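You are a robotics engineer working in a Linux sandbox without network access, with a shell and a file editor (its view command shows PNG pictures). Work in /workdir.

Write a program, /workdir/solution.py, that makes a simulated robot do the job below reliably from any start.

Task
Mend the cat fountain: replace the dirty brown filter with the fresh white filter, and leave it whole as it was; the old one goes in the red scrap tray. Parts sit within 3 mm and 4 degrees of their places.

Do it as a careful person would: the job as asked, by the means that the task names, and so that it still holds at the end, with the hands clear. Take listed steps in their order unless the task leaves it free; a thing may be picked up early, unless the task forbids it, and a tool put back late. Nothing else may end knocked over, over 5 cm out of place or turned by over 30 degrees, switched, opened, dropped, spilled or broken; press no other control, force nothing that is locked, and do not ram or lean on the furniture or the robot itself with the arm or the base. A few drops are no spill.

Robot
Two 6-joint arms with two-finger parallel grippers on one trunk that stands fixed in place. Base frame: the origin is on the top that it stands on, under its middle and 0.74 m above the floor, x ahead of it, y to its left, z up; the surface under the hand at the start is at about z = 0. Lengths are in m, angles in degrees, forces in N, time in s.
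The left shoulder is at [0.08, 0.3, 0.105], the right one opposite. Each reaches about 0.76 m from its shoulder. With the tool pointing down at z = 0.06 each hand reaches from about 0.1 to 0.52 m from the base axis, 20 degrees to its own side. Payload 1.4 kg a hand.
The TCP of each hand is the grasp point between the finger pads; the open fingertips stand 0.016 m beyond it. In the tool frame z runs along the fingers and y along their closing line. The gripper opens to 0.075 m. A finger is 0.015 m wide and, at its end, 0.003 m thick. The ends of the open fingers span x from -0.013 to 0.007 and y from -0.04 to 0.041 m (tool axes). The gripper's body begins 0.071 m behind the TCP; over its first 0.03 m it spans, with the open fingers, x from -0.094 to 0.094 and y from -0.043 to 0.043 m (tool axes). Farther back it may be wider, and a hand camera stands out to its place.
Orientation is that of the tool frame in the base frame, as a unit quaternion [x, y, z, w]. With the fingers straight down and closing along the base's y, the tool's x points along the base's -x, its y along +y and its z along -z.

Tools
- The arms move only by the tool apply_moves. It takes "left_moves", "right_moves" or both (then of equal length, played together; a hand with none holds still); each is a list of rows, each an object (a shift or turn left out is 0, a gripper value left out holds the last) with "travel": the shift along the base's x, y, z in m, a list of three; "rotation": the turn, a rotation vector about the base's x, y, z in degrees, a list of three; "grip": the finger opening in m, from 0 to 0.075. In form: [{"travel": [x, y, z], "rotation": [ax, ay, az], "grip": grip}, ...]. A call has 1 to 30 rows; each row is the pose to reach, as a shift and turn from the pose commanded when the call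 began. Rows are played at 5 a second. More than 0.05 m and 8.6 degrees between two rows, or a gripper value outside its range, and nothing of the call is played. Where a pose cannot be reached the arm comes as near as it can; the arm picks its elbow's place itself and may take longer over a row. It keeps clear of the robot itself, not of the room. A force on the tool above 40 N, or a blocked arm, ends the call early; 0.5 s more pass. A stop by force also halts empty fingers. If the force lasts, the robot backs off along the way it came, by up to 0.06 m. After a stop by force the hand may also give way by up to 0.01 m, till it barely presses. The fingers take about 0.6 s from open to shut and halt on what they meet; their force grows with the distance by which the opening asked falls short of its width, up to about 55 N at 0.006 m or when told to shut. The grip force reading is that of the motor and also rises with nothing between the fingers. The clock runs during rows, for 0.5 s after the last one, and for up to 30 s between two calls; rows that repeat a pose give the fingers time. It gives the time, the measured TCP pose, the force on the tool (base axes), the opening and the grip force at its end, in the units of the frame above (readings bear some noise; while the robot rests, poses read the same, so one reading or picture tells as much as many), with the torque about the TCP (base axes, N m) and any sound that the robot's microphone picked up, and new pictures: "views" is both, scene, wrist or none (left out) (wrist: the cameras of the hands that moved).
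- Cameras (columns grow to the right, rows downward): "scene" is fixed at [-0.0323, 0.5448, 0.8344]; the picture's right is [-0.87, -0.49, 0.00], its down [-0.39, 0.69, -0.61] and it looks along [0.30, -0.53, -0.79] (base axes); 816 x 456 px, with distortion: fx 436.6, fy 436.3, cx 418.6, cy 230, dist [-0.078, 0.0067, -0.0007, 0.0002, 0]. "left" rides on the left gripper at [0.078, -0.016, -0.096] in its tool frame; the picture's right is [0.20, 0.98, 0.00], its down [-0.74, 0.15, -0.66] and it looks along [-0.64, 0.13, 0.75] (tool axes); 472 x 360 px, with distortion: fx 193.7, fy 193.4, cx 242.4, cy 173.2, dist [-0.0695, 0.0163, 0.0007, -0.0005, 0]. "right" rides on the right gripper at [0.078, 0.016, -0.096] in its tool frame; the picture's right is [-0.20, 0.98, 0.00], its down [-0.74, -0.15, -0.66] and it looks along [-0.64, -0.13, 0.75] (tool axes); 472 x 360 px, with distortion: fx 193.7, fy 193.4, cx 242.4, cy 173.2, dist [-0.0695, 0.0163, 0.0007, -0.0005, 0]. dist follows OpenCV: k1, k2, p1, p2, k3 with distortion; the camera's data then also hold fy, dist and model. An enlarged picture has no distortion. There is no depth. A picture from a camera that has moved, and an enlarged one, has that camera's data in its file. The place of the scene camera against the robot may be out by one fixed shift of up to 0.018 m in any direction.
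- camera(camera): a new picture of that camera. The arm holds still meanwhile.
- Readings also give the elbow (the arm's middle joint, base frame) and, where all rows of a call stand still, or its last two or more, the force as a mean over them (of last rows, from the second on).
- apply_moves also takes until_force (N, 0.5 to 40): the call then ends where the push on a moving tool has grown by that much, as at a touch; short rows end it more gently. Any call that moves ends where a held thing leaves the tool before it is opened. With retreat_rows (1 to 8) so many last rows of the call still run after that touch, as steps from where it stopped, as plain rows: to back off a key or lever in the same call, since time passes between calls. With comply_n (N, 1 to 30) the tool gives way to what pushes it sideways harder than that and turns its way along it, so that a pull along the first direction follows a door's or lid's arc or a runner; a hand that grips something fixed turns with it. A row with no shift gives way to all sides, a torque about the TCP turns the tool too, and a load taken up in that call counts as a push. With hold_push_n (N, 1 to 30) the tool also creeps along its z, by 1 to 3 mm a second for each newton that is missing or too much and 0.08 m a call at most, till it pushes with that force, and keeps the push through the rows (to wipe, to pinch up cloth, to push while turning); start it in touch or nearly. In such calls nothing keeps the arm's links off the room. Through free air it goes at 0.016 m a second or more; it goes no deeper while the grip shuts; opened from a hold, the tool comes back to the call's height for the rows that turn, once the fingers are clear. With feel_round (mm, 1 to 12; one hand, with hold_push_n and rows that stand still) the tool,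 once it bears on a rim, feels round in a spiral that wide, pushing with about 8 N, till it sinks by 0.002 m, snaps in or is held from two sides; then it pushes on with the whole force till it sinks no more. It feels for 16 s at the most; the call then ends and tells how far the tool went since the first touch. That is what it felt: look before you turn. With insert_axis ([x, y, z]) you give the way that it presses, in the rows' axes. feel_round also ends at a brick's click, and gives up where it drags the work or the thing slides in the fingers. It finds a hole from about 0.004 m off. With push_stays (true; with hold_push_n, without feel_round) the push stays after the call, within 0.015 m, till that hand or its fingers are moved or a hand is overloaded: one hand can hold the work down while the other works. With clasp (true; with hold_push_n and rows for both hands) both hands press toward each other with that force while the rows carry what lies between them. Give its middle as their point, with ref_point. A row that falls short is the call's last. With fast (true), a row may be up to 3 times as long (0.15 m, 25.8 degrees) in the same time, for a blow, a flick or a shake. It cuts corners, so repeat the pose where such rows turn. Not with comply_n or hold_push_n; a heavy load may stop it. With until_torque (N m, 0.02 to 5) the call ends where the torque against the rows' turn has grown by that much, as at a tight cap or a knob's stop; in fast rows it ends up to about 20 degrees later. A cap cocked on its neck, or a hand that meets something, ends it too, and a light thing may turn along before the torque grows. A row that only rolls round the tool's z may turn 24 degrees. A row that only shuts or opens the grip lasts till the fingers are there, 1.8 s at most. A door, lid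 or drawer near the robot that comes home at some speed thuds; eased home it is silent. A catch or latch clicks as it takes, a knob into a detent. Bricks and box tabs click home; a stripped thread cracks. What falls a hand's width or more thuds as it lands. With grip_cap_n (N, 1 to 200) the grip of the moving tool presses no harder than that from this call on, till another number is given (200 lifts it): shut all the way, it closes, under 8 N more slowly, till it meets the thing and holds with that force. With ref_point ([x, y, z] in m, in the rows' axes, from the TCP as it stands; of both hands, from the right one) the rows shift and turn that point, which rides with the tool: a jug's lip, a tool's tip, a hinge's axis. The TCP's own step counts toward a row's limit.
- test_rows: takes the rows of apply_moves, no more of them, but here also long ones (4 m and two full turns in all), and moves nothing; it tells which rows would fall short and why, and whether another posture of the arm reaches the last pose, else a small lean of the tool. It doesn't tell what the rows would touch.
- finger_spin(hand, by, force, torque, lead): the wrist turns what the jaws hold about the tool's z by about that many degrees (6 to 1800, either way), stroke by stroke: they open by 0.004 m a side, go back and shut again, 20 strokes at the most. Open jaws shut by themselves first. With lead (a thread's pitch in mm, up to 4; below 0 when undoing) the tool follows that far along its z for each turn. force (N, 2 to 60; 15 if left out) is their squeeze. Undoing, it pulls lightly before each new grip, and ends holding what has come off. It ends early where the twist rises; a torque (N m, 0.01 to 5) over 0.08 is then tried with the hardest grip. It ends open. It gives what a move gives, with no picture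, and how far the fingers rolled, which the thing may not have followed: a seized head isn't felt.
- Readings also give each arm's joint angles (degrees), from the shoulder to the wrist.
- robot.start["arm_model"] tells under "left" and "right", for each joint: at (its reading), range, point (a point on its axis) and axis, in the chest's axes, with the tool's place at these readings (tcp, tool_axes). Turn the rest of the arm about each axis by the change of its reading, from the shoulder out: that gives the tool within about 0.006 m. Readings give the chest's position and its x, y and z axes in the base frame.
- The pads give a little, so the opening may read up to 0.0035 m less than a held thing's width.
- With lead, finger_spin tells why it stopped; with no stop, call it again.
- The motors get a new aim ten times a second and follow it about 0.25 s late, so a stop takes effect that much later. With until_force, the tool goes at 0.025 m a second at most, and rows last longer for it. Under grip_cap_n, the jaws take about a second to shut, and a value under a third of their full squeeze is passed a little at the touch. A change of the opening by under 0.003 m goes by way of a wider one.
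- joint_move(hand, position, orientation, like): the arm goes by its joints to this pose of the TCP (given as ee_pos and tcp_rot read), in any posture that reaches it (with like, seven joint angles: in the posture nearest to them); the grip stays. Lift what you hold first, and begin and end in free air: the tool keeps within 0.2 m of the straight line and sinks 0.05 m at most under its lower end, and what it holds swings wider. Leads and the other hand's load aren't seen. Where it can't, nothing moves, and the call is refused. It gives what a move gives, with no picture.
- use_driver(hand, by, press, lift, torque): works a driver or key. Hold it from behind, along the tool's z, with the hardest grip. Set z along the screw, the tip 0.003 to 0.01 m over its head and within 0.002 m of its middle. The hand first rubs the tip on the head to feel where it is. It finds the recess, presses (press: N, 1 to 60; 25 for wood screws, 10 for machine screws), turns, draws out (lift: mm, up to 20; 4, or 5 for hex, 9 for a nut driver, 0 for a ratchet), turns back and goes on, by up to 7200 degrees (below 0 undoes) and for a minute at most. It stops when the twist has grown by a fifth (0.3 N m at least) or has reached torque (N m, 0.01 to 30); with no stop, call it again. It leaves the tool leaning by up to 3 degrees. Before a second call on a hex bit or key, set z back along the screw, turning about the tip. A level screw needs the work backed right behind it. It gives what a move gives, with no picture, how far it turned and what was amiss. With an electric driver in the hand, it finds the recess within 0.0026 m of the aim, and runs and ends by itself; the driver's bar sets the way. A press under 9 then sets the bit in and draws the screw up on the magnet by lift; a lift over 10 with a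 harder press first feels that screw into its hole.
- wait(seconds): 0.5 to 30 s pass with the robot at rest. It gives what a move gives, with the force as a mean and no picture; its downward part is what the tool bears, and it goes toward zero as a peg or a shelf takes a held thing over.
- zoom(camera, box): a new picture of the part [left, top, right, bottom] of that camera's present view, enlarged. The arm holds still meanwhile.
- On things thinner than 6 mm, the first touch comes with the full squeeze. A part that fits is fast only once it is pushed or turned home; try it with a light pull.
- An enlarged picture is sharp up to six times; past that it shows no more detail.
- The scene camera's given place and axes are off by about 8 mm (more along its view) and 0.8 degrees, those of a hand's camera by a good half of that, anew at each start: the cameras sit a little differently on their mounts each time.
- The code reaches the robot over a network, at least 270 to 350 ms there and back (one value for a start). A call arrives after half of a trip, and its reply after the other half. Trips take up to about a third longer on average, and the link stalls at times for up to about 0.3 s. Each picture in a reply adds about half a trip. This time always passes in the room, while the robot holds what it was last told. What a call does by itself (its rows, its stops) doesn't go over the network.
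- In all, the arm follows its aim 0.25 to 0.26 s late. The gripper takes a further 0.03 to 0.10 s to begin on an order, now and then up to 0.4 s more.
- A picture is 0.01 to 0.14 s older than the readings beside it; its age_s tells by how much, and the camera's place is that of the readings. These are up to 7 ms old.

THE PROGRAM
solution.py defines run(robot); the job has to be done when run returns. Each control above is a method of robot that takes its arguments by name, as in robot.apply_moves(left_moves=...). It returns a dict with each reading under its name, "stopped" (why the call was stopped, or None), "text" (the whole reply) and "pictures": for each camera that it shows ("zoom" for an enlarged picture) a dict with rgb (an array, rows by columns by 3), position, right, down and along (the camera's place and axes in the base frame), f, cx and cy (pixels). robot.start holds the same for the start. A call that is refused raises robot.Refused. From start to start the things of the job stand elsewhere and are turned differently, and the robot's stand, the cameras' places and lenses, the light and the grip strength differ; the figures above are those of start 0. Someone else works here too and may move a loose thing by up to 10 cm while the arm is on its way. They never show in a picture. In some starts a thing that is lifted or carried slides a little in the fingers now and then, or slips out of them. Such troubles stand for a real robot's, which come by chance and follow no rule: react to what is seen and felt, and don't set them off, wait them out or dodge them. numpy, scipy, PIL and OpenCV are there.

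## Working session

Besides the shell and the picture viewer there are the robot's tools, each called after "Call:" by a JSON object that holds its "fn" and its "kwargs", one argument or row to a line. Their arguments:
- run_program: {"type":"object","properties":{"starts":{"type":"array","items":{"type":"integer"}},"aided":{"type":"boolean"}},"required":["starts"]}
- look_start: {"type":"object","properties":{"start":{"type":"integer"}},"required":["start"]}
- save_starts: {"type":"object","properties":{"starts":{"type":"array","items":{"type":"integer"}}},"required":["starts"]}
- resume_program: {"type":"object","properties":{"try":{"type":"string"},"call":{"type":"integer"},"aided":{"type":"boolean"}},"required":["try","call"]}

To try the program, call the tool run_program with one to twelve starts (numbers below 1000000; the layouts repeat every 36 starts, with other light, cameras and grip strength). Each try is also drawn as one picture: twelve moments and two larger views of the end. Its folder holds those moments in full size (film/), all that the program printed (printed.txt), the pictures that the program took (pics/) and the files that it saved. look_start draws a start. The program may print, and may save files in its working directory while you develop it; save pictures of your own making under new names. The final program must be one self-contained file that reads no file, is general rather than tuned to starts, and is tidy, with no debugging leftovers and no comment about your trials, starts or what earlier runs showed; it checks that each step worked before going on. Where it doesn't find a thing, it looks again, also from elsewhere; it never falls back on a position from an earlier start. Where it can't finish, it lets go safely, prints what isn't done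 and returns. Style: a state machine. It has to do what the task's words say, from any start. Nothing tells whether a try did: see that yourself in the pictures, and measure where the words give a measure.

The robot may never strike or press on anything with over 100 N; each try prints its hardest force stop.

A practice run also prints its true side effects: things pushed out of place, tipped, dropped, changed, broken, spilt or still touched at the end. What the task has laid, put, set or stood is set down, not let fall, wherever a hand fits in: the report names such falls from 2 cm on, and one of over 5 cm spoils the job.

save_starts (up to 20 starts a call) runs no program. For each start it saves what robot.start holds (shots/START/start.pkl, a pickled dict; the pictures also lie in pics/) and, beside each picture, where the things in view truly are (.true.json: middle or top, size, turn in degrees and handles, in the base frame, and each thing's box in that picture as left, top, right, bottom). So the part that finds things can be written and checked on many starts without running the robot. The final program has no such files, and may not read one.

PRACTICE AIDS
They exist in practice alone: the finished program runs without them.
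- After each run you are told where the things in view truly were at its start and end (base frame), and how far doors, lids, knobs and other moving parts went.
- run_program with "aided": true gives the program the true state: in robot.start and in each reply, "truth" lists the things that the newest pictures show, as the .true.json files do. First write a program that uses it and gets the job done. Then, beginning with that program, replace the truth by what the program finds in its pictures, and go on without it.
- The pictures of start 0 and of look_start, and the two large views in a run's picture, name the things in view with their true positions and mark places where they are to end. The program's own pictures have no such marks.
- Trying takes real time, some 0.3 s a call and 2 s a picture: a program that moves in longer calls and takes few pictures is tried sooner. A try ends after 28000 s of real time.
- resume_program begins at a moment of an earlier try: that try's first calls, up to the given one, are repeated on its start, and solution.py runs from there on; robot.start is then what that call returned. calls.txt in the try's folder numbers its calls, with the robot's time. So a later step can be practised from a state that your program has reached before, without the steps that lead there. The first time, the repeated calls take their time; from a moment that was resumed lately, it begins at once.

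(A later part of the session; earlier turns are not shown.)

```bash
cd /workdir/dev; cat src/70_job.py
```

```text
# ---------------------------------------------------------------- the job

State = Enum("State", "WAKE CALIBRATE SURVEY PLAN APPROACH GRASP LIFT CARRY AIM SET_DOWN CENTRE THREAD SEAT PRESS "
                      "RELEASE CHECK FIND PICK_UP HAND_OVER WITHDRAW INSPECT GIVE_UP DONE")
STEPS = ((DAISY, ASIDE), (DISH, ASIDE), (DIRTY_FILTER, IN_TRAY),
         (FRESH_FILTER, ON_PIPE), (DISH, ON_PIPE), (DAISY, ON_PIPE))
MOST_TROUBLES = 7       # for one step


class Job:
    """The state machine. Each state is the method of the same name, which returns the next state."""

    def __init__(self, robot):
        self.robot = robot
        self.arms = [Arm(robot, side) for side in SIDES]
        self.calibrated = False
        self.poses = {}                                     # where each thing was last seen
        self.stack = [BASIN, DIRTY_FILTER, DISH, DAISY]     # what the fountain consists of at present
        self.yaws = {}                                      # how the parts sat in the fountain
        self.rests = {}                                     # for each part, a place on the table or the tray
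        self.todo = list(STEPS)
        self.troubles = Counter()
        self.arm, self.holding, self.width = self.arms[0], False, 0.0
        self.in_hand = self.goal = None                     # the part's pose in the tool's axes, and where it is to go
        self.meeting = self.next_hold = None                # for a hand-over: its pose there, and in the other tool
        self.resume = State.LIFT                            # where to go on after a trouble, with the part in hand

    def run(self):
        state = State.WAKE
        while state is not State.DONE:
            try:
                state = getattr(self, state.name.lower())()
            except (Trouble, self.robot.Refused) as trouble:
                print(f"{state.name}: {trouble}")
                state = self.after_trouble()

    def after_trouble(self):
        if self.holding and self.fingers_empty():
            self.holding, self.poses[self.part] = False, self.held_pose.level(0.0)
        self.troubles[len(self.todo)] += 1
        if self.troubles[len(self.todo)] > MOST_TROUBLES:
            return State.GIVE_UP
        if not self.calibrated:
            return State.WAKE
        if FRESH_FILTER not in self.poses or TRAY not in self.poses:
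            return State.SURVEY
        if not self.todo:
            return State.INSPECT
        return self.resume if self.holding else State.FIND

    @property
    def part(self):
        return self.todo[0][0]

    @property
    def destination(self):
        return self.todo[0][1]

    @property
    def base(self):
        """The thing by which the part's goal is found."""
        return TRAY if self.destination == IN_TRAY else DISH if self.part is DAISY else BASIN

    @property
    def eye(self):
        """The arm that looks at that thing. A filter or the dish hides the basin from the hand that holds it."""
        return self.other(self.arm) if self.base is BASIN else self.arm

    @property
    def fountain(self):
        return self.poses[BASIN].p

    @property
    def held_pose(self):
        return self.arm.pose @ self.in_hand

    def other(self, arm):
        return self.arms[arm is self.arms[0]]

    def tool_for(self, pose):
        return pose @ self.in_hand.inverse()

    def covers(self):
        return self.part.covers(self.held_pose) if self.holding else []

    def make_room(self, arm, *points):
        """Takes the other arm home, or farther out if this one's hand is near there, or is to go to a point that is."""
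        other = self.other(arm)
        near = any(norm((other.lookout(0).p - point)[:2]) < 0.2 for point in (arm.pose.p, *points))
        other.travel(other.lookout(70 if near else 0))

    # ---- seeing

    def note(self, thing, pose):
        """Remembers a thing's pose; the parts of the fountain go with each other."""
        if thing in self.stack and abs(pose.p[2] - thing.seat) < 0.01 or not self.calibrated:
            for each in self.stack:
                self.poses[each] = Pose(pose.p, self.poses.get(each, pose).R).level(each.seat)
        self.poses[thing] = pose if thing.grip else pose.level(0.0)
        return pose

    def sight(self, arm, thing, guess=None, rough=False, turned=True):
        """The pose of a thing that stands about where it is thought to, or None."""
        guess = guess or self.poses[thing]
        view = arm.look(thing.bounds(guess, 0.03 if rough else 0.012))
        pose = measure(view, thing, guess, rough, self.covers(), turned)
        if not pose and not rough:
            pose = measure(view, thing, guess, True, self.covers(), turned)
        return self.note(thing, pose) if pose and self.could_rest(thing, pose) else None

    def could_rest(self, thing, pose):
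        """Whether the thing can stand like this. What looks like a white filter floating is the basin's rim."""
        if thing is FRESH_FILTER and pose.p[2] > 0.04 and pose.tilt < 18:
            return norm((pose.p - self.fountain)[:2]) < 0.015
        return -0.04 < pose.p[2] < 0.15 and (pose.tilt < 60 or thing in self.rests)

    def guesses(self, view, thing):
        """Where the picture suggests that a thing is. A part that has been carried may have fallen any way."""
        last, carried = self.poses.get(thing), thing in self.rests and thing not in self.stack
        heights = {0.0, thing.seat, DISH.seat + 0.01} if carried else {thing.seat * (thing in self.stack)}
        turn = last.level(0.0).R if last else None
        found = [(score, Pose(point, turn)) for z in heights for score, point in search(view, thing, z, self.covers())
                 if not carried or z == 0 or norm((point - self.fountain)[:2]) < 0.15]
        if carried and thing is DAISY:
            found += [(score, Pose(point + DAISY.height * UP, np.diag([1, -1, -1])))
                      for score, point in search(view, DAISY_STEM, 0.0)]
        found = [(score + 0.3 * bool(last and norm((pose.p - last.p)[:2]) < 0.13), pose) for score, pose in found
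                 if min(arm.radius(pose.p) for arm in self.arms) < 0.55]
        yield from (pose for _, pose in sorted(found, key=lambda each: -each[0])[:4])
        if carried and thing in FILTERS:
            yield from search_on_edge(view, thing, self.fountain)

    def spot(self, arm, thing):
        """The pose of a thing that is anywhere in the camera's present view, or None."""
        pose = self.sight(arm, thing) if thing in self.poses else None
        if pose:
            return pose
        poses = (self.sight(arm, thing, guess, rough=True) for guess in self.guesses(arm.look(), thing))
        return next(filter(None, poses), None)

    def seek(self, thing):
        """Looks for a thing with the free hands, from near where it was and then all over the table.
        Returns the arm that sees it."""
        arms = [arm for arm in self.arms if not (self.holding and arm is self.arm)]
        stances = [(arm, arm.lookout(direction)) for direction in LOOKOUTS for arm in arms]
        if thing in self.poses:
            last = at_height(self.poses[thing].p, 0.2)
            stances[:0] = [(arm, arm.easy_stance(arm.within(last, 0.17, np.clip(arm.radius(last) - 0.07, 0.17, 0.42))))
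                           for arm in sorted(arms, key=lambda arm: arm.radius(last))]
        for arm, stance in stances:
            if stance is None:
                continue
            if not self.holding:
                self.make_room(arm, stance.p)
            arm.travel(stance)
            if self.spot(arm, thing):
                return arm
        raise Trouble(f"the {thing.name} is nowhere to be seen")

    def take_hold(self, arm, width, resume):
        """Shuts the fingers, and tells by their opening that they have the part."""
        arm.grip(0.0)
        if abs(arm.opening - width) > 0.005:
            raise Trouble(f"the fingers missed the {self.part.name}")
        self.arm, self.holding, self.width, self.resume = arm, True, arm.opening, resume
        self.in_hand = arm.pose.inverse() @ self.poses[self.part]
        self.stack = [each for each in self.stack if each is not self.part]

    def fingers_empty(self):
        return self.arm.opening < self.width - 0.008

    def check_hold(self):
        """Makes sure that the part is still in the fingers, and measures how it sits there."""
        part, guess = self.part, self.held_pose
        view = self.arm.look(part.bounds(guess, 0.012))
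        pose = measure(view, part, guess) or measure(view, part, guess, rough=True)
        if not pose or norm(pose.p - guess.p) > 0.008:
            self.arm.grip(0.0)
        if self.fingers_empty():
            raise Trouble(f"the {part.name} slipped out of the fingers")
        if pose:
            self.in_hand = self.arm.pose.inverse() @ pose
        self.poses[part] = self.held_pose

    # ---- states: getting ready

    def wake(self):
        """Finds where each camera sits against its fingertips, and raises the hands."""
        self.calibration = Calibration(self.arms)
        for arm in self.arms:
            views = [arm.look(arm.pose.apply(FINGERS))]
            arm.travel(arm.easy_stance(at_height(arm.pose.p, 0.2)) or arm.lookout(0), 0.0, grip=OPEN)
            for direction in (-30, 0, 30, 60, -60):
                arm.travel(arm.lookout(direction))
                views.append(arm.look(arm.pose.apply(FINGERS)))
                tips = finger_tips(views, arm.pose, arm.opening) if len(views) > 2 else None
                if tips is not None:
                    break
            arm.go_home()
            if tips is None:
                raise Trouble(f"the {arm.side} camera doesn't show the fingertips")
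            self.calibration.add_tips(arm, tips)
        return State.CALIBRATE

    def calibrate(self):
        """Finds the fountain, and corrects both arms' readings by looking at its dish from several sides."""
        self.seek(DISH)
        for arm in sorted(self.arms, key=lambda arm: arm.radius(self.fountain)):
            self.make_room(arm)
            for offset in ([-0.1, 0.06, 0.22], [0.0, 0.0, 0.195], [-0.06, -0.06, 0.19], None):
                if offset:
                    point = self.fountain + rot_z(arm.azimuth(self.fountain)) @ offset
                    stance = arm.easy_stance(arm.within(point, 0.15, 0.46 + offset[0] / 2))
                else:
                    stance = watch_pose(arm, self.fountain, self.other(arm), [self.other(arm).q])
                if stance is None:
                    continue
                arm.travel(stance)
                dish = self.sight(arm, DISH, rough=True) or self.spot(arm, DISH)
                if not dish:
                    raise Trouble("the dish is out of sight")
                dish, agreed = self.calibration.add_dish(arm, dish)
                if not agreed:
                    raise Trouble("the views of the dish don't agree")
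                self.note(DISH, dish)
            arm.go_home()
        self.calibrated = True
        return State.SURVEY

    def survey(self):
        """Makes sure of the fresh filter and the tray before the fountain is opened."""
        self.seek(FRESH_FILTER)
        self.seek(TRAY)
        return State.PLAN

    # ---- states: moving one part

    def plan(self):
        """Chooses the arm, the grip and the goal for the next step."""
        part, pose = self.part, self.poses[self.part]
        if pose.tilt > 50 and part is not DISH:
            return State.PICK_UP
        goal = {ON_PIPE: Pose(at_height(self.fountain, part.seat), rot_z(self.yaws.get(part, 0.0))),
                IN_TRAY: self.poses[TRAY].level(TRAY_FLOOR), ASIDE: pose}[self.destination]
        for arm in sorted(self.arms, key=lambda arm: max(arm.radius(pose.p), arm.radius(goal.p))):
            if arm.radius(pose.p) > 0.53:
                continue
            self.make_room(arm, pose.p)
            if self.destination == ASIDE:
                goal = self.free_spot(arm, part) or self.rests.get(part)
            if goal and self.choose_grip(arm, goal):
                self.rests[part] = self.goal if self.destination != ON_PIPE else self.rests.get(part, pose)
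                return State.APPROACH
        if self.destination != ASIDE and part not in self.stack and not self.lies_aside():
            self.todo.insert(0, (part, ASIDE))
        elif self.destination == IN_TRAY and self.stack == [BASIN]:
            self.todo.insert(0, (part, ON_PIPE))    # one arm passes it to the other by way of the pipe
        else:
            raise Trouble(f"neither arm can take the {part.name} {self.destination}")
        return State.PLAN

    def choose_grip(self, arm, goal):
        plan = plan_grip(arm, self.part, self.poses[self.part], goal, self.fountain, self.destination)
        if plan:
            self.arm, (self.in_hand, self.goal) = arm, plan
        return bool(plan)

    def free_spot(self, arm, part):
        """A place on the table where the arm can lay the part, or None."""
        views = []
        for directions in ((0, 30, 60), (-30, -60)):
            for direction in directions:
                arm.travel(arm.lookout(direction))
                views.append(arm.look())
            spot = parking_spot(arm, part, free_room(views), self.fountain)
            if spot is not None:
                return Pose(spot)
        return None

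    def approach(self):
        """Brings the open hand over the part, and looks whether it is still there."""
        arm, part, planned = self.arm, self.part, self.poses[self.part]
        tool = self.tool_for(planned)
        above = self.tool_for(planned.level(planned.p[2] + 0.08))
        above.p[2] = max(min(above.p[2], TRAVEL_HEIGHT - 0.025), tool.p[2] + 0.04)
        arm.travel(above, grip=part.width + 0.028)
        pose = self.spot(arm, part)
        if not pose:
            raise Trouble(f"the {part.name} isn't where it was")
        return State.GRASP if norm(pose.p - planned.p) < 0.02 and self.choose_grip(arm, self.goal) else State.PLAN

    def grasp(self):
        """Goes down round the hub, centres on it by sight, and grips."""
        arm, part = self.arm, self.part
        for lift in (0.025, 0.0, 0.0, 0.0):
            planned = self.poses[part]
            tool = self.tool_for(planned @ Pose(lift * UP))
            if lift == 0 and norm(arm.pose.p - tool.p) < 0.001:
                break
            if arm.pose.p[2] - tool.p[2] > 0.004 and arm.lower(tool):
                raise Trouble(f"the hand met something over the {part.name}")
            arm.settle(tool)
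            pose = self.sight(arm, part)
            if not pose or norm(pose.p - planned.p) > 0.008:
                raise Trouble(f"the {part.name} has moved")
        if part in self.stack:
            self.yaws.setdefault(FRESH_FILTER if part is DIRTY_FILTER else part, self.poses[part].yaw)
        self.take_hold(arm, part.width, State.LIFT)
        return State.LIFT

    def lift(self):
        """Draws the part straight up till it is clear of everything."""
        pose = self.held_pose
        height = CARRY_HEIGHT + self.part.radius * np.sin(np.radians(pose.tilt)) * (pose.tilt > 5)
        clear = off_the_wall(self.part, pose, self.fountain)
        way = (Pose(at_height(clear, z), pose.R) for z in (min(pose.p[2] + 0.03, height), height))
        self.arm.move(*map(self.tool_for, way), step=0.008)
        self.check_hold()
        return State.CARRY

    def carry_to(self, point, height=CARRY_HEIGHT):
        """Carries the part level, turned as it is to end."""
        clear = self.tool_for(self.goal.level(CARRY_HEIGHT)).p[2]
        self.arm.travel(self.tool_for(Pose(at_height(point, height), self.goal.R)), clear)

    def carry(self):
        """Takes the part over its goal; short of the tray, so that the camera sees past the part."""
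        arm, point = self.arm, self.goal.p
        self.make_room(arm)
        if self.destination == IN_TRAY:
            point = arm.within(point, 0.0, max(arm.radius(point) - 0.06, 0.18))
        self.carry_to(point)
        self.check_hold()
        return State.SET_DOWN if self.destination == ASIDE else State.AIM

    def aim(self):
        """Looks again at what is to take the part, and brings the part right over it."""
        arm, eye, base, planned = self.arm, self.eye, self.base, self.goal
        if eye is not arm:
            eye.travel(watch_pose(eye, self.fountain, arm, [arm.q, arm.joints(self.tool_for(planned), arm.q)[0]]))
        pose = self.sight(eye, base)
        in_place = pose and norm((pose.p - planned.p)[:2]) < 0.025
        if not in_place:
            self.make_room(arm)
            self.carry_to(arm.lookout(0).p)
            self.seek(base)
        self.goal = Pose(at_height(self.poses[base].p, planned.p[2]), planned.R)
        if base is TRAY:
            self.goal = self.goal.turned(arm.azimuth(self.goal.p) - arm.azimuth(planned.p))
        elif not in_place:
            raise Trouble(f"the {base.name} isn't where it was")
        self.carry_to(self.goal.p)
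        self.check_hold()
        return State.THREAD if self.destination == ON_PIPE else State.SET_DOWN

    def set_down(self):
        """Lowers the part till the table or the tray bears it."""
        arm = self.arm
        arm.move(self.tool_for(self.goal.shifted(0.05 * UP)), step=0.015)
        self.check_hold()
        arm.settle(self.tool_for(self.goal.shifted(0.045 * UP)), 0.002)
        arm.lower(self.tool_for(self.goal.shifted(0.012 * UP)))
        if not arm.lower(self.tool_for(self.goal.shifted(-0.04 * UP)), 0.006):
            raise Trouble(f"nothing bears the {self.part.name}")
        arm.relax()
        self.check_hold()
        if self.held_pose.p[2] > self.goal.p[2] + 0.022:
            raise Trouble(f"something is in the way of the {self.part.name}")
        return State.CENTRE if self.destination == IN_TRAY else State.RELEASE

    def centre(self):
        """Shifts the dirty filter to the middle of the tray, in which it rests."""
        arm, floor = self.arm, self.held_pose.p[2]
        for _ in range(3):
            rest = self.held_pose
            tray = self.sight(arm, TRAY, Pose(rest.p - TRAY_FLOOR * UP, self.poses[TRAY].R), rough=True, turned=False)
            if not tray or norm((rest.p - tray.p)[:2]) > 0.03:
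                raise Trouble("the tray isn't under the filter")
            if norm((rest.p - tray.p)[:2]) < 0.002:
                break
            middle = Pose(tray.p, self.goal.R)
            arm.move(self.tool_for(rest.level(floor + 0.01)), step=0.005, free=False)
            arm.settle(self.tool_for(middle.level(floor + 0.007)))
            arm.move(self.tool_for(middle.level(floor - 0.002)), step=0.003, free=False)
            self.check_hold()
        return State.RELEASE

    def on_pipe_axis(self):
        """The held part's pose in axes that stand at the pipe's foot, from one picture of both."""
        part, eye, base, guess = self.part, self.eye, self.base, self.held_pose
        view = eye.look(np.vstack([part.bounds(guess, 0.008), base.bounds(self.poses[base], -0.02 * (base is DISH))]))
        pose = measure(view, part, guess)
        under = measure(view, base, self.poses[base], covers=part.covers(pose or guess))
        if not pose or not under:
            self.check_hold()
            raise Trouble(f"the {part.name} and the {base.name} aren't both in sight")
        self.note(base, under)
        return (under @ Pose(-base.seat * UP, rot_z(-under.yaw))).inverse() @ pose

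    def tool_to(self, seen, point):
        """The tool's pose that takes the part from where it is seen to a point in the same axes, upright."""
        held = self.held_pose
        upright = rot_z(wrap(self.goal.yaw - held.yaw)) @ rot_z(seen.yaw) @ seen.R.T @ held.R
        return self.tool_for(Pose(held.p + point - seen.p, upright))

    def thread(self):
        """Centres the bore just over the pipe, and tries whether it goes on."""
        arm, part, tool_to = self.arm, self.part, self.tool_to
        mouth = BASIN.height - part.bore
        seen = self.on_pipe_axis()
        for aim in [np.zeros(3), np.zeros(3), *ring(0.0015, 0.0, np.radians([0, 120, 240, 60, 180, 300]))]:
            for _ in range(6):
                centred = norm((seen.p - aim)[:2]) < 0.002
                if norm((seen.p - aim)[:2]) < 0.0007 and seen.p[2] < mouth + 0.005 and seen.tilt < 1.2:
                    break
                arm.move(tool_to(seen, aim + (mouth + (0.003 if centred else 0.006)) * UP), step=0.005)
                seen = self.on_pipe_axis()
            arm.heard = ""
            arm.lower(tool_to(seen, aim + (mouth - 0.009) * UP))
            seen = self.on_pipe_axis()
            if seen.p[2] < mouth - 0.0035 and norm(seen.p[:2]) < 0.003:
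                return State.SEAT
            arm.move(tool_to(seen, at_height(seen.p, mouth + 0.006)), step=0.005, free=False)
            self.check_hold()
            seen = self.on_pipe_axis()
        raise Trouble(f"the {part.name} doesn't go onto the pipe")

    def seat(self):
        """Slides the part down the pipe. The dish has some play on it, so it is centred just over its seat."""
        arm, part = self.arm, self.part
        seen = self.on_pipe_axis()
        if part is DISH:
            arm.lower(self.tool_to(seen, (part.seat + 0.005) * UP))
            for corrections_left in (3, 2, 1, 0):
                seen = self.on_pipe_axis()
                if norm(seen.p[:2]) < 0.0007 or not corrections_left:
                    break
                arm.move(self.tool_to(seen, (part.seat + 0.005) * UP), step=0.005, free=False)
        arm.lower(self.tool_to(seen, at_height(seen.p, part.seat - 0.004)))
        return State.PRESS if part is DAISY else State.RELEASE

    def press(self):
        """Pushes the daisy home till it snaps in."""
        arm = self.arm
        for depth in (0.008, 0.014, 0.02, 0.028):
            if "snap" not in arm.heard:
                arm.move(arm.pose.shifted(-depth * UP), step=0.004, free=False)
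        if "snap" not in arm.heard:
            raise Trouble("the daisy doesn't snap in")
        return State.RELEASE

    def release(self):
        """Lets the part go where it rests, and rises."""
        arm, part = self.arm, self.part
        arm.relax()
        self.poses[part] = self.held_pose
        self.let_go()
        arm.move(arm.raised(arm.pose, arm.pose.p[2] + 0.035), step=0.01)
        self.make_room(arm)
        return State.CHECK

    def let_go(self):
        self.arm.grip(self.part.width + 0.02)
        self.holding = False

    def lies_aside(self):
        """Whether the part lies flat on the table, out of the way of everything else."""
        part, pose = self.part, self.poses[self.part]
        gaps = [norm((other.p - pose.p)[:2]) - part.radius - thing.radius - 0.03 * (thing is BASIN)
                for thing, other in self.poses.items() if thing is not part]
        return pose.p[2] < 0.025 and pose.tilt < 9 and min(gaps) > 0.005

    def in_tray(self):
        """Whether the dirty filter lies flat in the tray, as one hand sees both."""
        pose = self.spot(self.seek(TRAY), DIRTY_FILTER)
        offset = pose and self.poses[TRAY].inverse() @ pose
        return bool(offset and (np.abs(offset.p[:2]) < [0.032, 0.024]).all() and offset.tilt < 6)

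    def check(self):
        """Looks whether the part lies as it should."""
        arm, part = self.arm, self.part
        pose = self.spot(arm, part)
        if not pose:
            raise Trouble(f"the {part.name} isn't where it was let go")
        if self.destination == ON_PIPE:
            good = abs(pose.p[2] - part.seat) < 0.004 and pose.tilt < 4
        else:
            good = self.in_tray() if self.destination == IN_TRAY else self.lies_aside()
        if not good:
            raise Trouble(f"the {part.name} doesn't lie as it should")
        if self.destination == ON_PIPE:
            self.stack.append(part)
            self.note(part, pose)
        self.todo.pop(0)
        return State.PLAN if self.todo else State.INSPECT

    # ---- states: getting a part back

    def find(self):
        """Takes the empty hand away, and looks for the part wherever it is."""
        self.let_go()
        self.arm = self.seek(self.part)
        return State.CHECK if self.destination == ASIDE and self.lies_aside() else State.PLAN

    def pick_up(self):
        """Takes a filter that stands on edge by its rim, or the upturned daisy by its stem, and lifts it clear."""
        part, planned, fountain = self.part, self.poses[self.part], self.fountain
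        for arm in sorted(self.arms, key=lambda arm: arm.radius(planned.p)):
            taker = self.other(arm)
            self.make_room(taker)
            self.make_room(arm, planned.p)
            picking = arm.radius(planned.p) < 0.53 and plan_pick_up(arm, part, planned, fountain)
            spot = picking and self.free_spot(taker, part)
            self.make_room(arm, planned.p)
            laying = spot and plan_grip(taker, part, spot, spot, fountain, ASIDE)
            meeting = laying and plan_meeting(arm, picking[0], taker, laying[0])
            if meeting:
                break
        else:
            raise Trouble(f"the hands can't turn the {part.name} over")
        self.arm, (self.in_hand, high), (self.meeting, turn) = arm, picking, meeting
        self.next_hold, self.goal = (each.turned(turn) for each in laying)
        arm.swing(self.tool_for(high), grip=0.048)
        pose = planned
        for gap in (0.04, 0.02):
            arm.move(drawn_back(self.tool_for(pose), gap), step=0.015)
            pose = planned.shifted((self.sight(arm, part, pose) or pose).p - planned.p)
        arm.settle(drawn_back(self.tool_for(pose), 0.02))
        if arm.lower(self.tool_for(pose)):
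            raise Trouble(f"the hand met something by the {part.name}")
        self.poses[part] = pose
        self.take_hold(arm, spare_grips(part)[1], State.HAND_OVER)
        if self.destination != ASIDE:
            self.todo.insert(0, (part, ASIDE))
        arm.move(self.tool_for(Pose(at_height(high.p, pose.p[2] + 0.03), pose.R)), self.tool_for(high), step=0.015)
        return State.HAND_OVER

    def hand_over(self):
        """Turns that part's hub to the other hand, which centres on it by sight and takes it."""
        giver, taker, part = self.arm, self.other(self.arm), self.part
        taker.grip(part.width + 0.028)
        self.make_room(giver)
        giver.swing(self.tool_for(self.meeting))
        taker.go_home()
        taker.swing(drawn_back(self.meeting @ self.next_hold.inverse(), 0.06))
        pose, turn = self.held_pose, 0.0
        for gap in (0.025, 0.0, 0.0):
            pose = measure(taker.look(part.bounds(pose, 0.03)), part, pose, rough=True)
            if not pose:
                giver.grip(0.0)
                raise Trouble(f"the {taker.side} hand doesn't see the {part.name} in the other")
            turn = (self.meeting.inverse() @ pose).yaw
            taker.settle(drawn_back(pose.turned(-turn) @ self.next_hold.inverse(), gap))
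        self.poses[part] = pose
        self.take_hold(taker, part.width, State.WITHDRAW)
        self.goal = self.rests[part] = self.goal.turned(turn)
        return State.WITHDRAW

    def withdraw(self):
        """The hand that gave the part lets go and leaves; the other turns it upright."""
        giver = self.other(self.arm)
        giver.grip(0.048)
        giver.move(drawn_back(giver.pose), step=0.01)
        for arm in (giver, self.arm):
            arm.swing(arm.lookout(0))
        self.resume = State.LIFT
        return State.LIFT

    # ---- states: ending

    def inspect(self):
        """Looks over the finished work, and takes the hands clear."""
        if not self.in_tray():
            self.todo.append((DIRTY_FILTER, IN_TRAY))
            raise Trouble("the dirty filter is out of the tray")
        for arm in self.arms:
            arm.go_home()
        print("The fountain is whole, with the fresh filter in it; the dirty one lies in the tray.")
        return State.DONE

    def give_up(self):
        """Lays down what is held, takes the hands clear, and tells what is left."""
        print("Not done: " + ("; ".join(f"{part.name} {where}" for part, where in self.todo) or "the last look"))
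        with suppress(Trouble, self.robot.Refused):
            self.make_room(self.arm)
        if self.holding:
            self.goal = self.rests[self.part]
            with suppress(Trouble, self.robot.Refused):
                self.lift()
                self.carry_to(self.goal.p)
            with suppress(Trouble, self.robot.Refused):
                self.arm.lower(self.arm.pose.shifted(-(self.held_pose.p[2] + 0.03) * UP))
            with suppress(Trouble, self.robot.Refused):
                self.arm.relax()
                self.let_go()
        with suppress(Trouble, self.robot.Refused):
            self.arm.go_home()
        return State.DONE


def run(robot):
    Job(robot).run()
```

```bash
cd /workdir/dev; cat src/10_geom.py src/20_view.py src/25_parts.py
```

```text
"""Mends the cat fountain.

The daisy and the dish are lifted off the basin's pipe and laid aside, the dirty filter goes into the scrap tray,
and the fresh filter, the dish and the daisy are threaded back on. Things are found by colour and measured by
fitting their outlines to the pictures of the hands' cameras; `Job` is the state machine that does the work.
"""
from collections import Counter
from contextlib import suppress
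from dataclasses import dataclass, replace
from enum import Enum
from functools import lru_cache
from itertools import product

import cv2
import numpy as np
from scipy import ndimage
from scipy.optimize import least_squares
from scipy.spatial.transform import Rotation

UP = np.array([0.0, 0.0, 1.0])
SIDES = ("left", "right")


# ---------------------------------------------------------------- geometry

def rot(vector):
    """Rotation matrix of a rotation vector in radians."""
    return cv2.Rodrigues(np.asarray(vector, float))[0]


def rot_z(degrees):
    return rot([0.0, 0.0, np.radians(degrees)])


def rot_vector(matrix):
    return Rotation.from_matrix(matrix).as_rotvec()


def unit(vector):
    return vector / np.linalg.norm(vector, axis=-1, keepdims=True)


def norm(vector):
    return float(np.linalg.norm(vector))


def at_height(point, z):
    return np.array([point[0], point[1], z])


def wrap(angle, period=360.0):
    return (angle + period / 2) % period - period / 2


def heading(degrees):
    return rot_z(degrees)[:, 0]


def ring(radius, z, angles):
    return np.stack([radius * np.cos(angles), radius * np.sin(angles), z + 0 * angles], -1)


class Pose:
    """A place p and a rotation R."""

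    def __init__(self, p, R=None):
        self.p = np.array(p, float)
        self.R = np.eye(3) if R is None else np.array(R, float)

    def __matmul__(self, other):
        return Pose(self.p + self.R @ other.p, self.R @ other.R)

    def inverse(self):
        return Pose(-self.R.T @ self.p, self.R.T)

    def apply(self, points):
        return np.asarray(points) @ self.R.T + self.p

    def shifted(self, by):
        return Pose(self.p + by, self.R)

    def turned(self, degrees):
        """Turned about its own z axis."""
        return Pose(self.p, self.R @ rot_z(degrees))

    def level(self, z):
        return Pose(at_height(self.p, z), rot_z(self.yaw))

    def angle_to(self, other):
        return float(np.degrees(norm(rot_vector(other.R @ self.R.T))))

    def toward(self, other, share):
        turn = rot(share * rot_vector(other.R @ self.R.T))
        return Pose(self.p + share * (other.p - self.p), turn @ self.R)

    @property
    def tilt(self):
        return float(np.degrees(np.arccos(np.clip(self.R[2, 2], -1, 1))))

    @property
    def yaw(self):
        return float(np.degrees(np.arctan2(self.R[1, 0] - self.R[0, 1], self.R[0, 0] + self.R[1, 1])))


class Chain:
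    """The kinematics of one arm, in the degrees of its six joints."""

    JOINTS = [0, 1, 3, 4, 5, 6]

    def __init__(self, model, chest):
        self.zero = np.array(model["at"])[self.JOINTS]
        self.limits = np.array(model["range"])[self.JOINTS]
        self.points = np.array(model["point"])[self.JOINTS] + chest
        self.axes = unit(np.array(model["axis"])[self.JOINTS])
        axes = Rotation.from_matrix(np.array(model["tool_axes"]).T).as_matrix()
        self.tool = Pose(np.array(model["tcp"]) + chest, axes)

    def frames(self, q):
        """The tool's pose, and a point and the axis of each joint."""
        R, t, points, axes = np.eye(3), np.zeros(3), [], []
        for point, axis, angle in zip(self.points, self.axes, np.radians(q - self.zero)):
            points.append(R @ point + t)
            axes.append(R @ axis)
            turn = rot(axis * angle)
            t, R = t + R @ (point - turn @ point), R @ turn
        return Pose(t, R) @ self.tool, np.array(points), np.array(axes)

    def forward(self, q):
        return self.frames(q)[0]

    def jacobian(self, q):
        """Shift and turn of the tool for a radian of each joint."""
        tool, points, axes = self.frames(q)
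        return tool, np.cross(axes, tool.p - points).T, axes.T

    def inverse(self, pose, q):
        """The joints nearest to q that give the pose, and whether they do."""
        q = np.array(q, float)
        for _ in range(40):
            tool, shift, turn = self.jacobian(q)
            miss = np.r_[pose.p - tool.p, 0.2 * rot_vector(pose.R @ tool.R.T)]
            if norm(miss) < 2e-5:
                return q, True
            J = np.vstack([shift, 0.2 * turn])
            step = np.degrees(np.linalg.solve(J.T @ J + 1e-5 * np.eye(6), J.T @ miss))
            q += step * min(1.0, 20.0 / np.abs(step).max())
        return q, False



# ---------------------------------------------------------------- pictures

class View:
    """A picture with the pose and the lens of its camera."""

    def __init__(self, picture):
        self.rgb = np.asarray(picture["rgb"]).astype(np.float32)
        axes = np.array([picture["right"], picture["down"], picture["along"]]).T
        self.pose = Pose(picture["position"], Rotation.from_matrix(axes).as_matrix())
        self.f = picture["f"]
        self.K = np.array([[self.f, 0, picture["cx"]], [0, picture.get("fy", self.f), picture["cy"]], [0, 0, 1.0]])
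        self.dist = np.array(picture.get("dist", np.zeros(5)), float)
        self.size = np.array(self.rgb.shape[1::-1])
        self.channels, self.masks = colours(self.rgb)

    def project(self, points):
        """Pixels of points; those far outside the field of view land far outside the picture."""
        c = (points - self.pose.p) @ self.pose.R
        x, y = (c[..., i] / np.maximum(c[..., 2], 1e-4) for i in (0, 1))
        r2 = np.minimum(x * x + y * y, 4.0)
        k1, k2, p1, p2, k3 = self.dist
        gain = 1 + r2 * (k1 + r2 * (k2 + r2 * k3))
        xs, ys = np.clip(x, -2, 2), np.clip(y, -2, 2)
        u = x * gain + 2 * p1 * xs * ys + p2 * (r2 + 2 * xs * xs)
        v = y * gain + 2 * p2 * xs * ys + p1 * (r2 + 2 * ys * ys)
        return np.stack([self.K[0, 0] * u + self.K[0, 2], self.K[1, 1] * v + self.K[1, 2]], -1)

    def rays(self, pixels):
        flat = cv2.undistortPoints(np.array(pixels, float).reshape(-1, 1, 2), self.K, self.dist).reshape(-1, 2)
        return np.c_[flat, np.ones(len(flat))] @ self.pose.R.T

    def on_plane(self, pixels, plane):
        """Where the pixels' rays meet the xy plane of a pose, in that pose's axes."""
        eye, rays = plane.inverse().apply(self.pose.p), self.rays(pixels) @ plane.R
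        return eye - rays * (eye[2] / rays[:, 2:])

    def inside(self, pixels, margin=1.0):
        return ((pixels >= margin) & (pixels <= self.size - 1 - margin)).all(-1)

    def scale(self, point):
        """Pixels to a metre at the point."""
        return self.f / max((point - self.pose.p) @ self.pose.R[:, 2], 0.02)

    def shows(self, points, covers=(), beside=0.0):
        """Which points are in the picture and behind no cover, with no gripper at their pixels (or so far beside)."""
        pixels = self.project(points)
        shown = self.inside(pixels, 4) & (sample(self.masks["gripper"], pixels + beside) < 0.5)
        for cover in covers:
            shown &= ~cover.hides(points, self.pose.p)
        return shown


@dataclass
class Cover:
    """A cylinder round a pose's z axis that hides what lies behind it."""
    pose: Pose
    radius: float
    low: float
    high: float

    def hides(self, points, eye):
        points, eye = self.pose.inverse().apply(points), self.pose.inverse().apply(eye)
        rays = eye - points
        ends = np.sort((np.array([self.low, self.high]) - points[..., 2:]) / (rays[..., 2:] + 1e-9))
        first, last = np.maximum(ends[..., 0], 0.0), np.minimum(ends[..., 1], 1.0)
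        points, rays = points[..., :2], rays[..., :2]
        nearest = np.clip(-(points * rays).sum(-1) / ((rays ** 2).sum(-1) + 1e-12), first, last)
        return (last > first) & (np.linalg.norm(points + nearest[..., None] * rays, axis=-1) < self.radius)


def colours(rgb):
    """For each colour, a picture in which things of that colour are bright, and a mask of where they are.
    The dirty filter is a little greener than the wood."""
    r, g, b = cv2.split(rgb)
    hue, saturation, value = cv2.split(cv2.cvtColor(cv2.blur(rgb, (3, 3)) / 255, cv2.COLOR_RGB2HSV))
    warm = (hue > 20) & (hue < 52) & (saturation > 0.28) & (saturation < 0.78) & (value > 0.22)
    wood_hue = float(np.percentile(hue[warm], 35)) if warm.any() else 33.0
    channels = {"light": g, "white": np.minimum(r, b), "blue": b - r, "yellow": np.minimum(r, g) - b, "red": r - g,
                "green": 2 * (g - r), "brown": np.minimum(1.5 * (g - b), 40 + 4 * (g - b - wood_hue / 60 * (r - b)))}
    black = ((rgb.max(2) < 62) & (np.ptp(rgb, axis=2) < 16)).astype(np.uint8)
    black = cv2.morphologyEx(black, cv2.MORPH_OPEN, np.ones((3, 3), np.uint8))
    masks = {"warm": warm,
             "wood": warm & (hue <= wood_hue + 4),
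             "brown": warm & (hue > wood_hue + 4),
             "white": (saturation < 0.24) & (value > 0.36),
             "yellow": (hue > 37) & (hue < 62) & (saturation > 0.68) & (value > 0.25),
             "green": (hue > 90) & (hue < 150) & (saturation > 0.2) & (value > 0.25),
             "blue": (hue > 180) & (hue < 213) & (saturation > 0.28) & (value > 0.27),
             "red": (np.abs(wrap(hue)) < 16) & (saturation > 0.5) & (value > 0.18),
             "gripper": cv2.dilate(black, np.ones((7, 7), np.uint8))}
    return channels, {name: mask.astype(np.float32) for name, mask in masks.items()}


def sample(image, pixels):
    """The image's values at a list or a grid of pixels."""
    x, y = (np.atleast_2d(np.clip(pixels[..., i], -9999, 9999)).astype(np.float32) for i in (0, 1))
    return cv2.remap(image, x, y, cv2.INTER_LINEAR, borderMode=cv2.BORDER_REPLICATE).reshape(pixels.shape[:-1])


# ---------------------------------------------------------------- the things and their shapes

class Edge:
    """An edge round a thing's axis, given as (radius, height); the colour's contrast falls outward if sign > 0.

    A wall has a foot and a top. From above it shows its foot where it faces the camera, else its top, and at the
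    heights of `sides` its two flanks. `shape` scales the radius by the angle.
    """

    def __init__(self, colour, sign, foot, top=None, count=72, sides=None, shape=np.ones_like, far_only=False):
        self.colour, self.sign, self.foot, self.top = colour, sign, foot, top or foot
        self.sides, self.shape, self.far_only = sides, shape, far_only
        self.angles = (np.arange(count) + 0.5) * 2 * np.pi / count

    def points(self, eye):
        """Points, tangents and outward directions in the thing's axes, seen from the eye."""
        (r0, z0), (r1, z1) = self.foot, self.top
        a, flare = self.angles, (r1 - r0) / max(z1 - z0, 1e-6)
        line = ring(self.shape(a), 0.0, a)
        tangents = unit(ring(self.shape(a + 0.01), 0.0, a + 0.01) - ring(self.shape(a - 0.01), 0.0, a - 0.01))
        outward = np.cross(tangents, UP)
        facing = (((eye - line * r0 - z0 * UP) * (outward - flare * UP)).sum(1) > 0) ^ (eye[2] < 0)
        points = np.where(facing[:, None], line * r0 + z0 * UP, line * r1 + z1 * UP)
        if self.far_only:
            points, tangents, outward = points[~facing], tangents[~facing], outward[~facing]
        reach = (r0 + flare * (eye[2] - z0)) / max(norm(eye[:2]), 1e-6)
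        if self.sides is not None and abs(reach) < 0.95:
            heights = np.tile(self.sides, 2)
            a = np.arctan2(eye[1], eye[0]) + np.repeat([-1, 1], len(self.sides)) * np.arccos(reach)
            points = np.vstack([points, ring(r0 + flare * (heights - z0), heights, a)])
            tangents = np.vstack([tangents, ring(flare, 1.0, a)])
            outward = np.vstack([outward, ring(1.0, 0.0, a)])
        return points, tangents, outward


@dataclass(frozen=True, eq=False)
class Thing:
    """A thing's shape in its own axes, z up from its foot."""
    name: str
    colour: str
    radius: float
    body: tuple                 # between these heights it has about that radius
    height: float
    edges: tuple = ()
    edges_below: tuple = ()     # those that it shows when upside down
    patch: tuple = None         # radius and two heights of what has that colour, if it isn't the body
    hub: tuple = (0.0, 0.0)     # radius and lower end of what stands up in its middle
    period: float = 360.0       # it looks the same after this turn
    seat: float = 0.0           # height of its foot in the whole fountain
    bore: float = 0.0           # height of its bore's mouth
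    grip: float = 0.0           # height at which it is held; 0 for what isn't handled
    width: float = 0.0          # the opening that holds it

    def bounds(self, pose, margin):
        around = np.radians(np.arange(0, 360, 15))
        return pose.apply(np.vstack([ring(self.radius + margin, z, around) for z in (0.0, self.body[1])]
                                    + [(self.height + margin) * UP]))

    def in_shade(self):
        """As it looks when its wall lies in shade, so that its top edge is its outline."""
        wall, *others = self.edges
        return replace(self, edges=(Edge(wall.colour, wall.sign, wall.top), *others))

    def covers(self, pose):
        return [Cover(pose, self.radius + 0.004, self.body[0] - 0.003, self.body[1] + 0.003),
                Cover(pose, self.hub[0] + 0.003, 0.0, self.height + 0.003)]


def petals(angles):
    return 1 - 0.169 * np.abs(wrap(angles, np.pi / 4) / (np.pi / 8)) ** 3.2


def tray_sides(angles):
    return (np.abs(np.cos(angles)) ** 10 + np.abs(np.sin(angles) * 19 / 17) ** 10) ** -0.1


FILTER_SHAPE = dict(radius=0.063, body=(0.0, 0.012), height=0.026, hub=(0.017, 0.01), period=60.0, seat=0.056,
                    grip=0.0215, width=0.0305)
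PETALS = Edge("white", 1, (0.037, 0.0152), (0.037, 0.0172), 96, shape=petals)

BASIN = Thing("basin", "white", 0.09, (0.006, 0.083), 0.125, hub=(0.0075, 0.056), edges=(
    Edge("white", 1, (0.08545, 0.0058), (0.08967, 0.0833), sides=np.linspace(0.01, 0.07, 9)),
    Edge("white", -1, (0.0824, 0.083)),
    Edge("white", 1, (0.00705, 0.09), (0.00705, 0.1233), 12, np.linspace(0.095, 0.12, 5), far_only=True)))
DIRTY_FILTER = Thing("dirty filter", "brown", **FILTER_SHAPE, edges=(
    Edge("brown", 1, (0.0628, 0.0005), (0.0628, 0.012)),
    Edge("light", -1, (0.0596, 0.012)),
    Edge("light", -1, (0.0075, 0.0256), count=12)))
FRESH_FILTER = Thing("fresh filter", "white", **FILTER_SHAPE, edges=(
    Edge("white", 1, (0.0628, 0.0005), (0.0628, 0.012)),
    Edge("light", -1, (0.0603, 0.012), far_only=True),
    Edge("light", -1, (0.0075, 0.0256), count=12)))
DISH = Thing("dish", "blue", 0.091, (0.004, 0.014), 0.029, hub=(0.019, 0.009), period=20.0, seat=0.08, bore=0.005,
             grip=0.0185, width=0.0386)
DAISY = Thing("daisy", "yellow", 0.036, (0.015, 0.018), 0.036, patch=(0.0146, 0.024, 0.032), hub=(0.0155, 0.017),
              period=45.0, seat=0.112, grip=0.026, width=0.0275, edges=(
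    PETALS,
    Edge("yellow", 1, (0.0146, 0.0173), (0.0146, 0.0317), 32, np.linspace(0.02, 0.028, 4)),
    Edge("light", -1, (0.0037, 0.036), count=12)), edges_below=(
    PETALS,
    Edge("green", 1, (0.011, 0.0), (0.011, 0.015), 32, np.linspace(0.003, 0.012, 4)),
    Edge("light", -1, (0.0073, 0.0), count=16)))
TRAY = Thing("tray", "red", 0.092, (0.004, 0.022), 0.025, period=180.0, edges=(
    Edge("red", 1, (0.093, 0.002), (0.095, 0.024), 192, shape=tray_sides),))

DAISY_STEM = replace(DAISY, colour="green", patch=(0.011, 0.024, 0.034))    # as it lies upside down
FILTERS = (DIRTY_FILTER, FRESH_FILTER)
DISH_HOLES = (0.0548, 0.009)    # radius and height of the ring of holes
TRAY_FLOOR = 0.004
```

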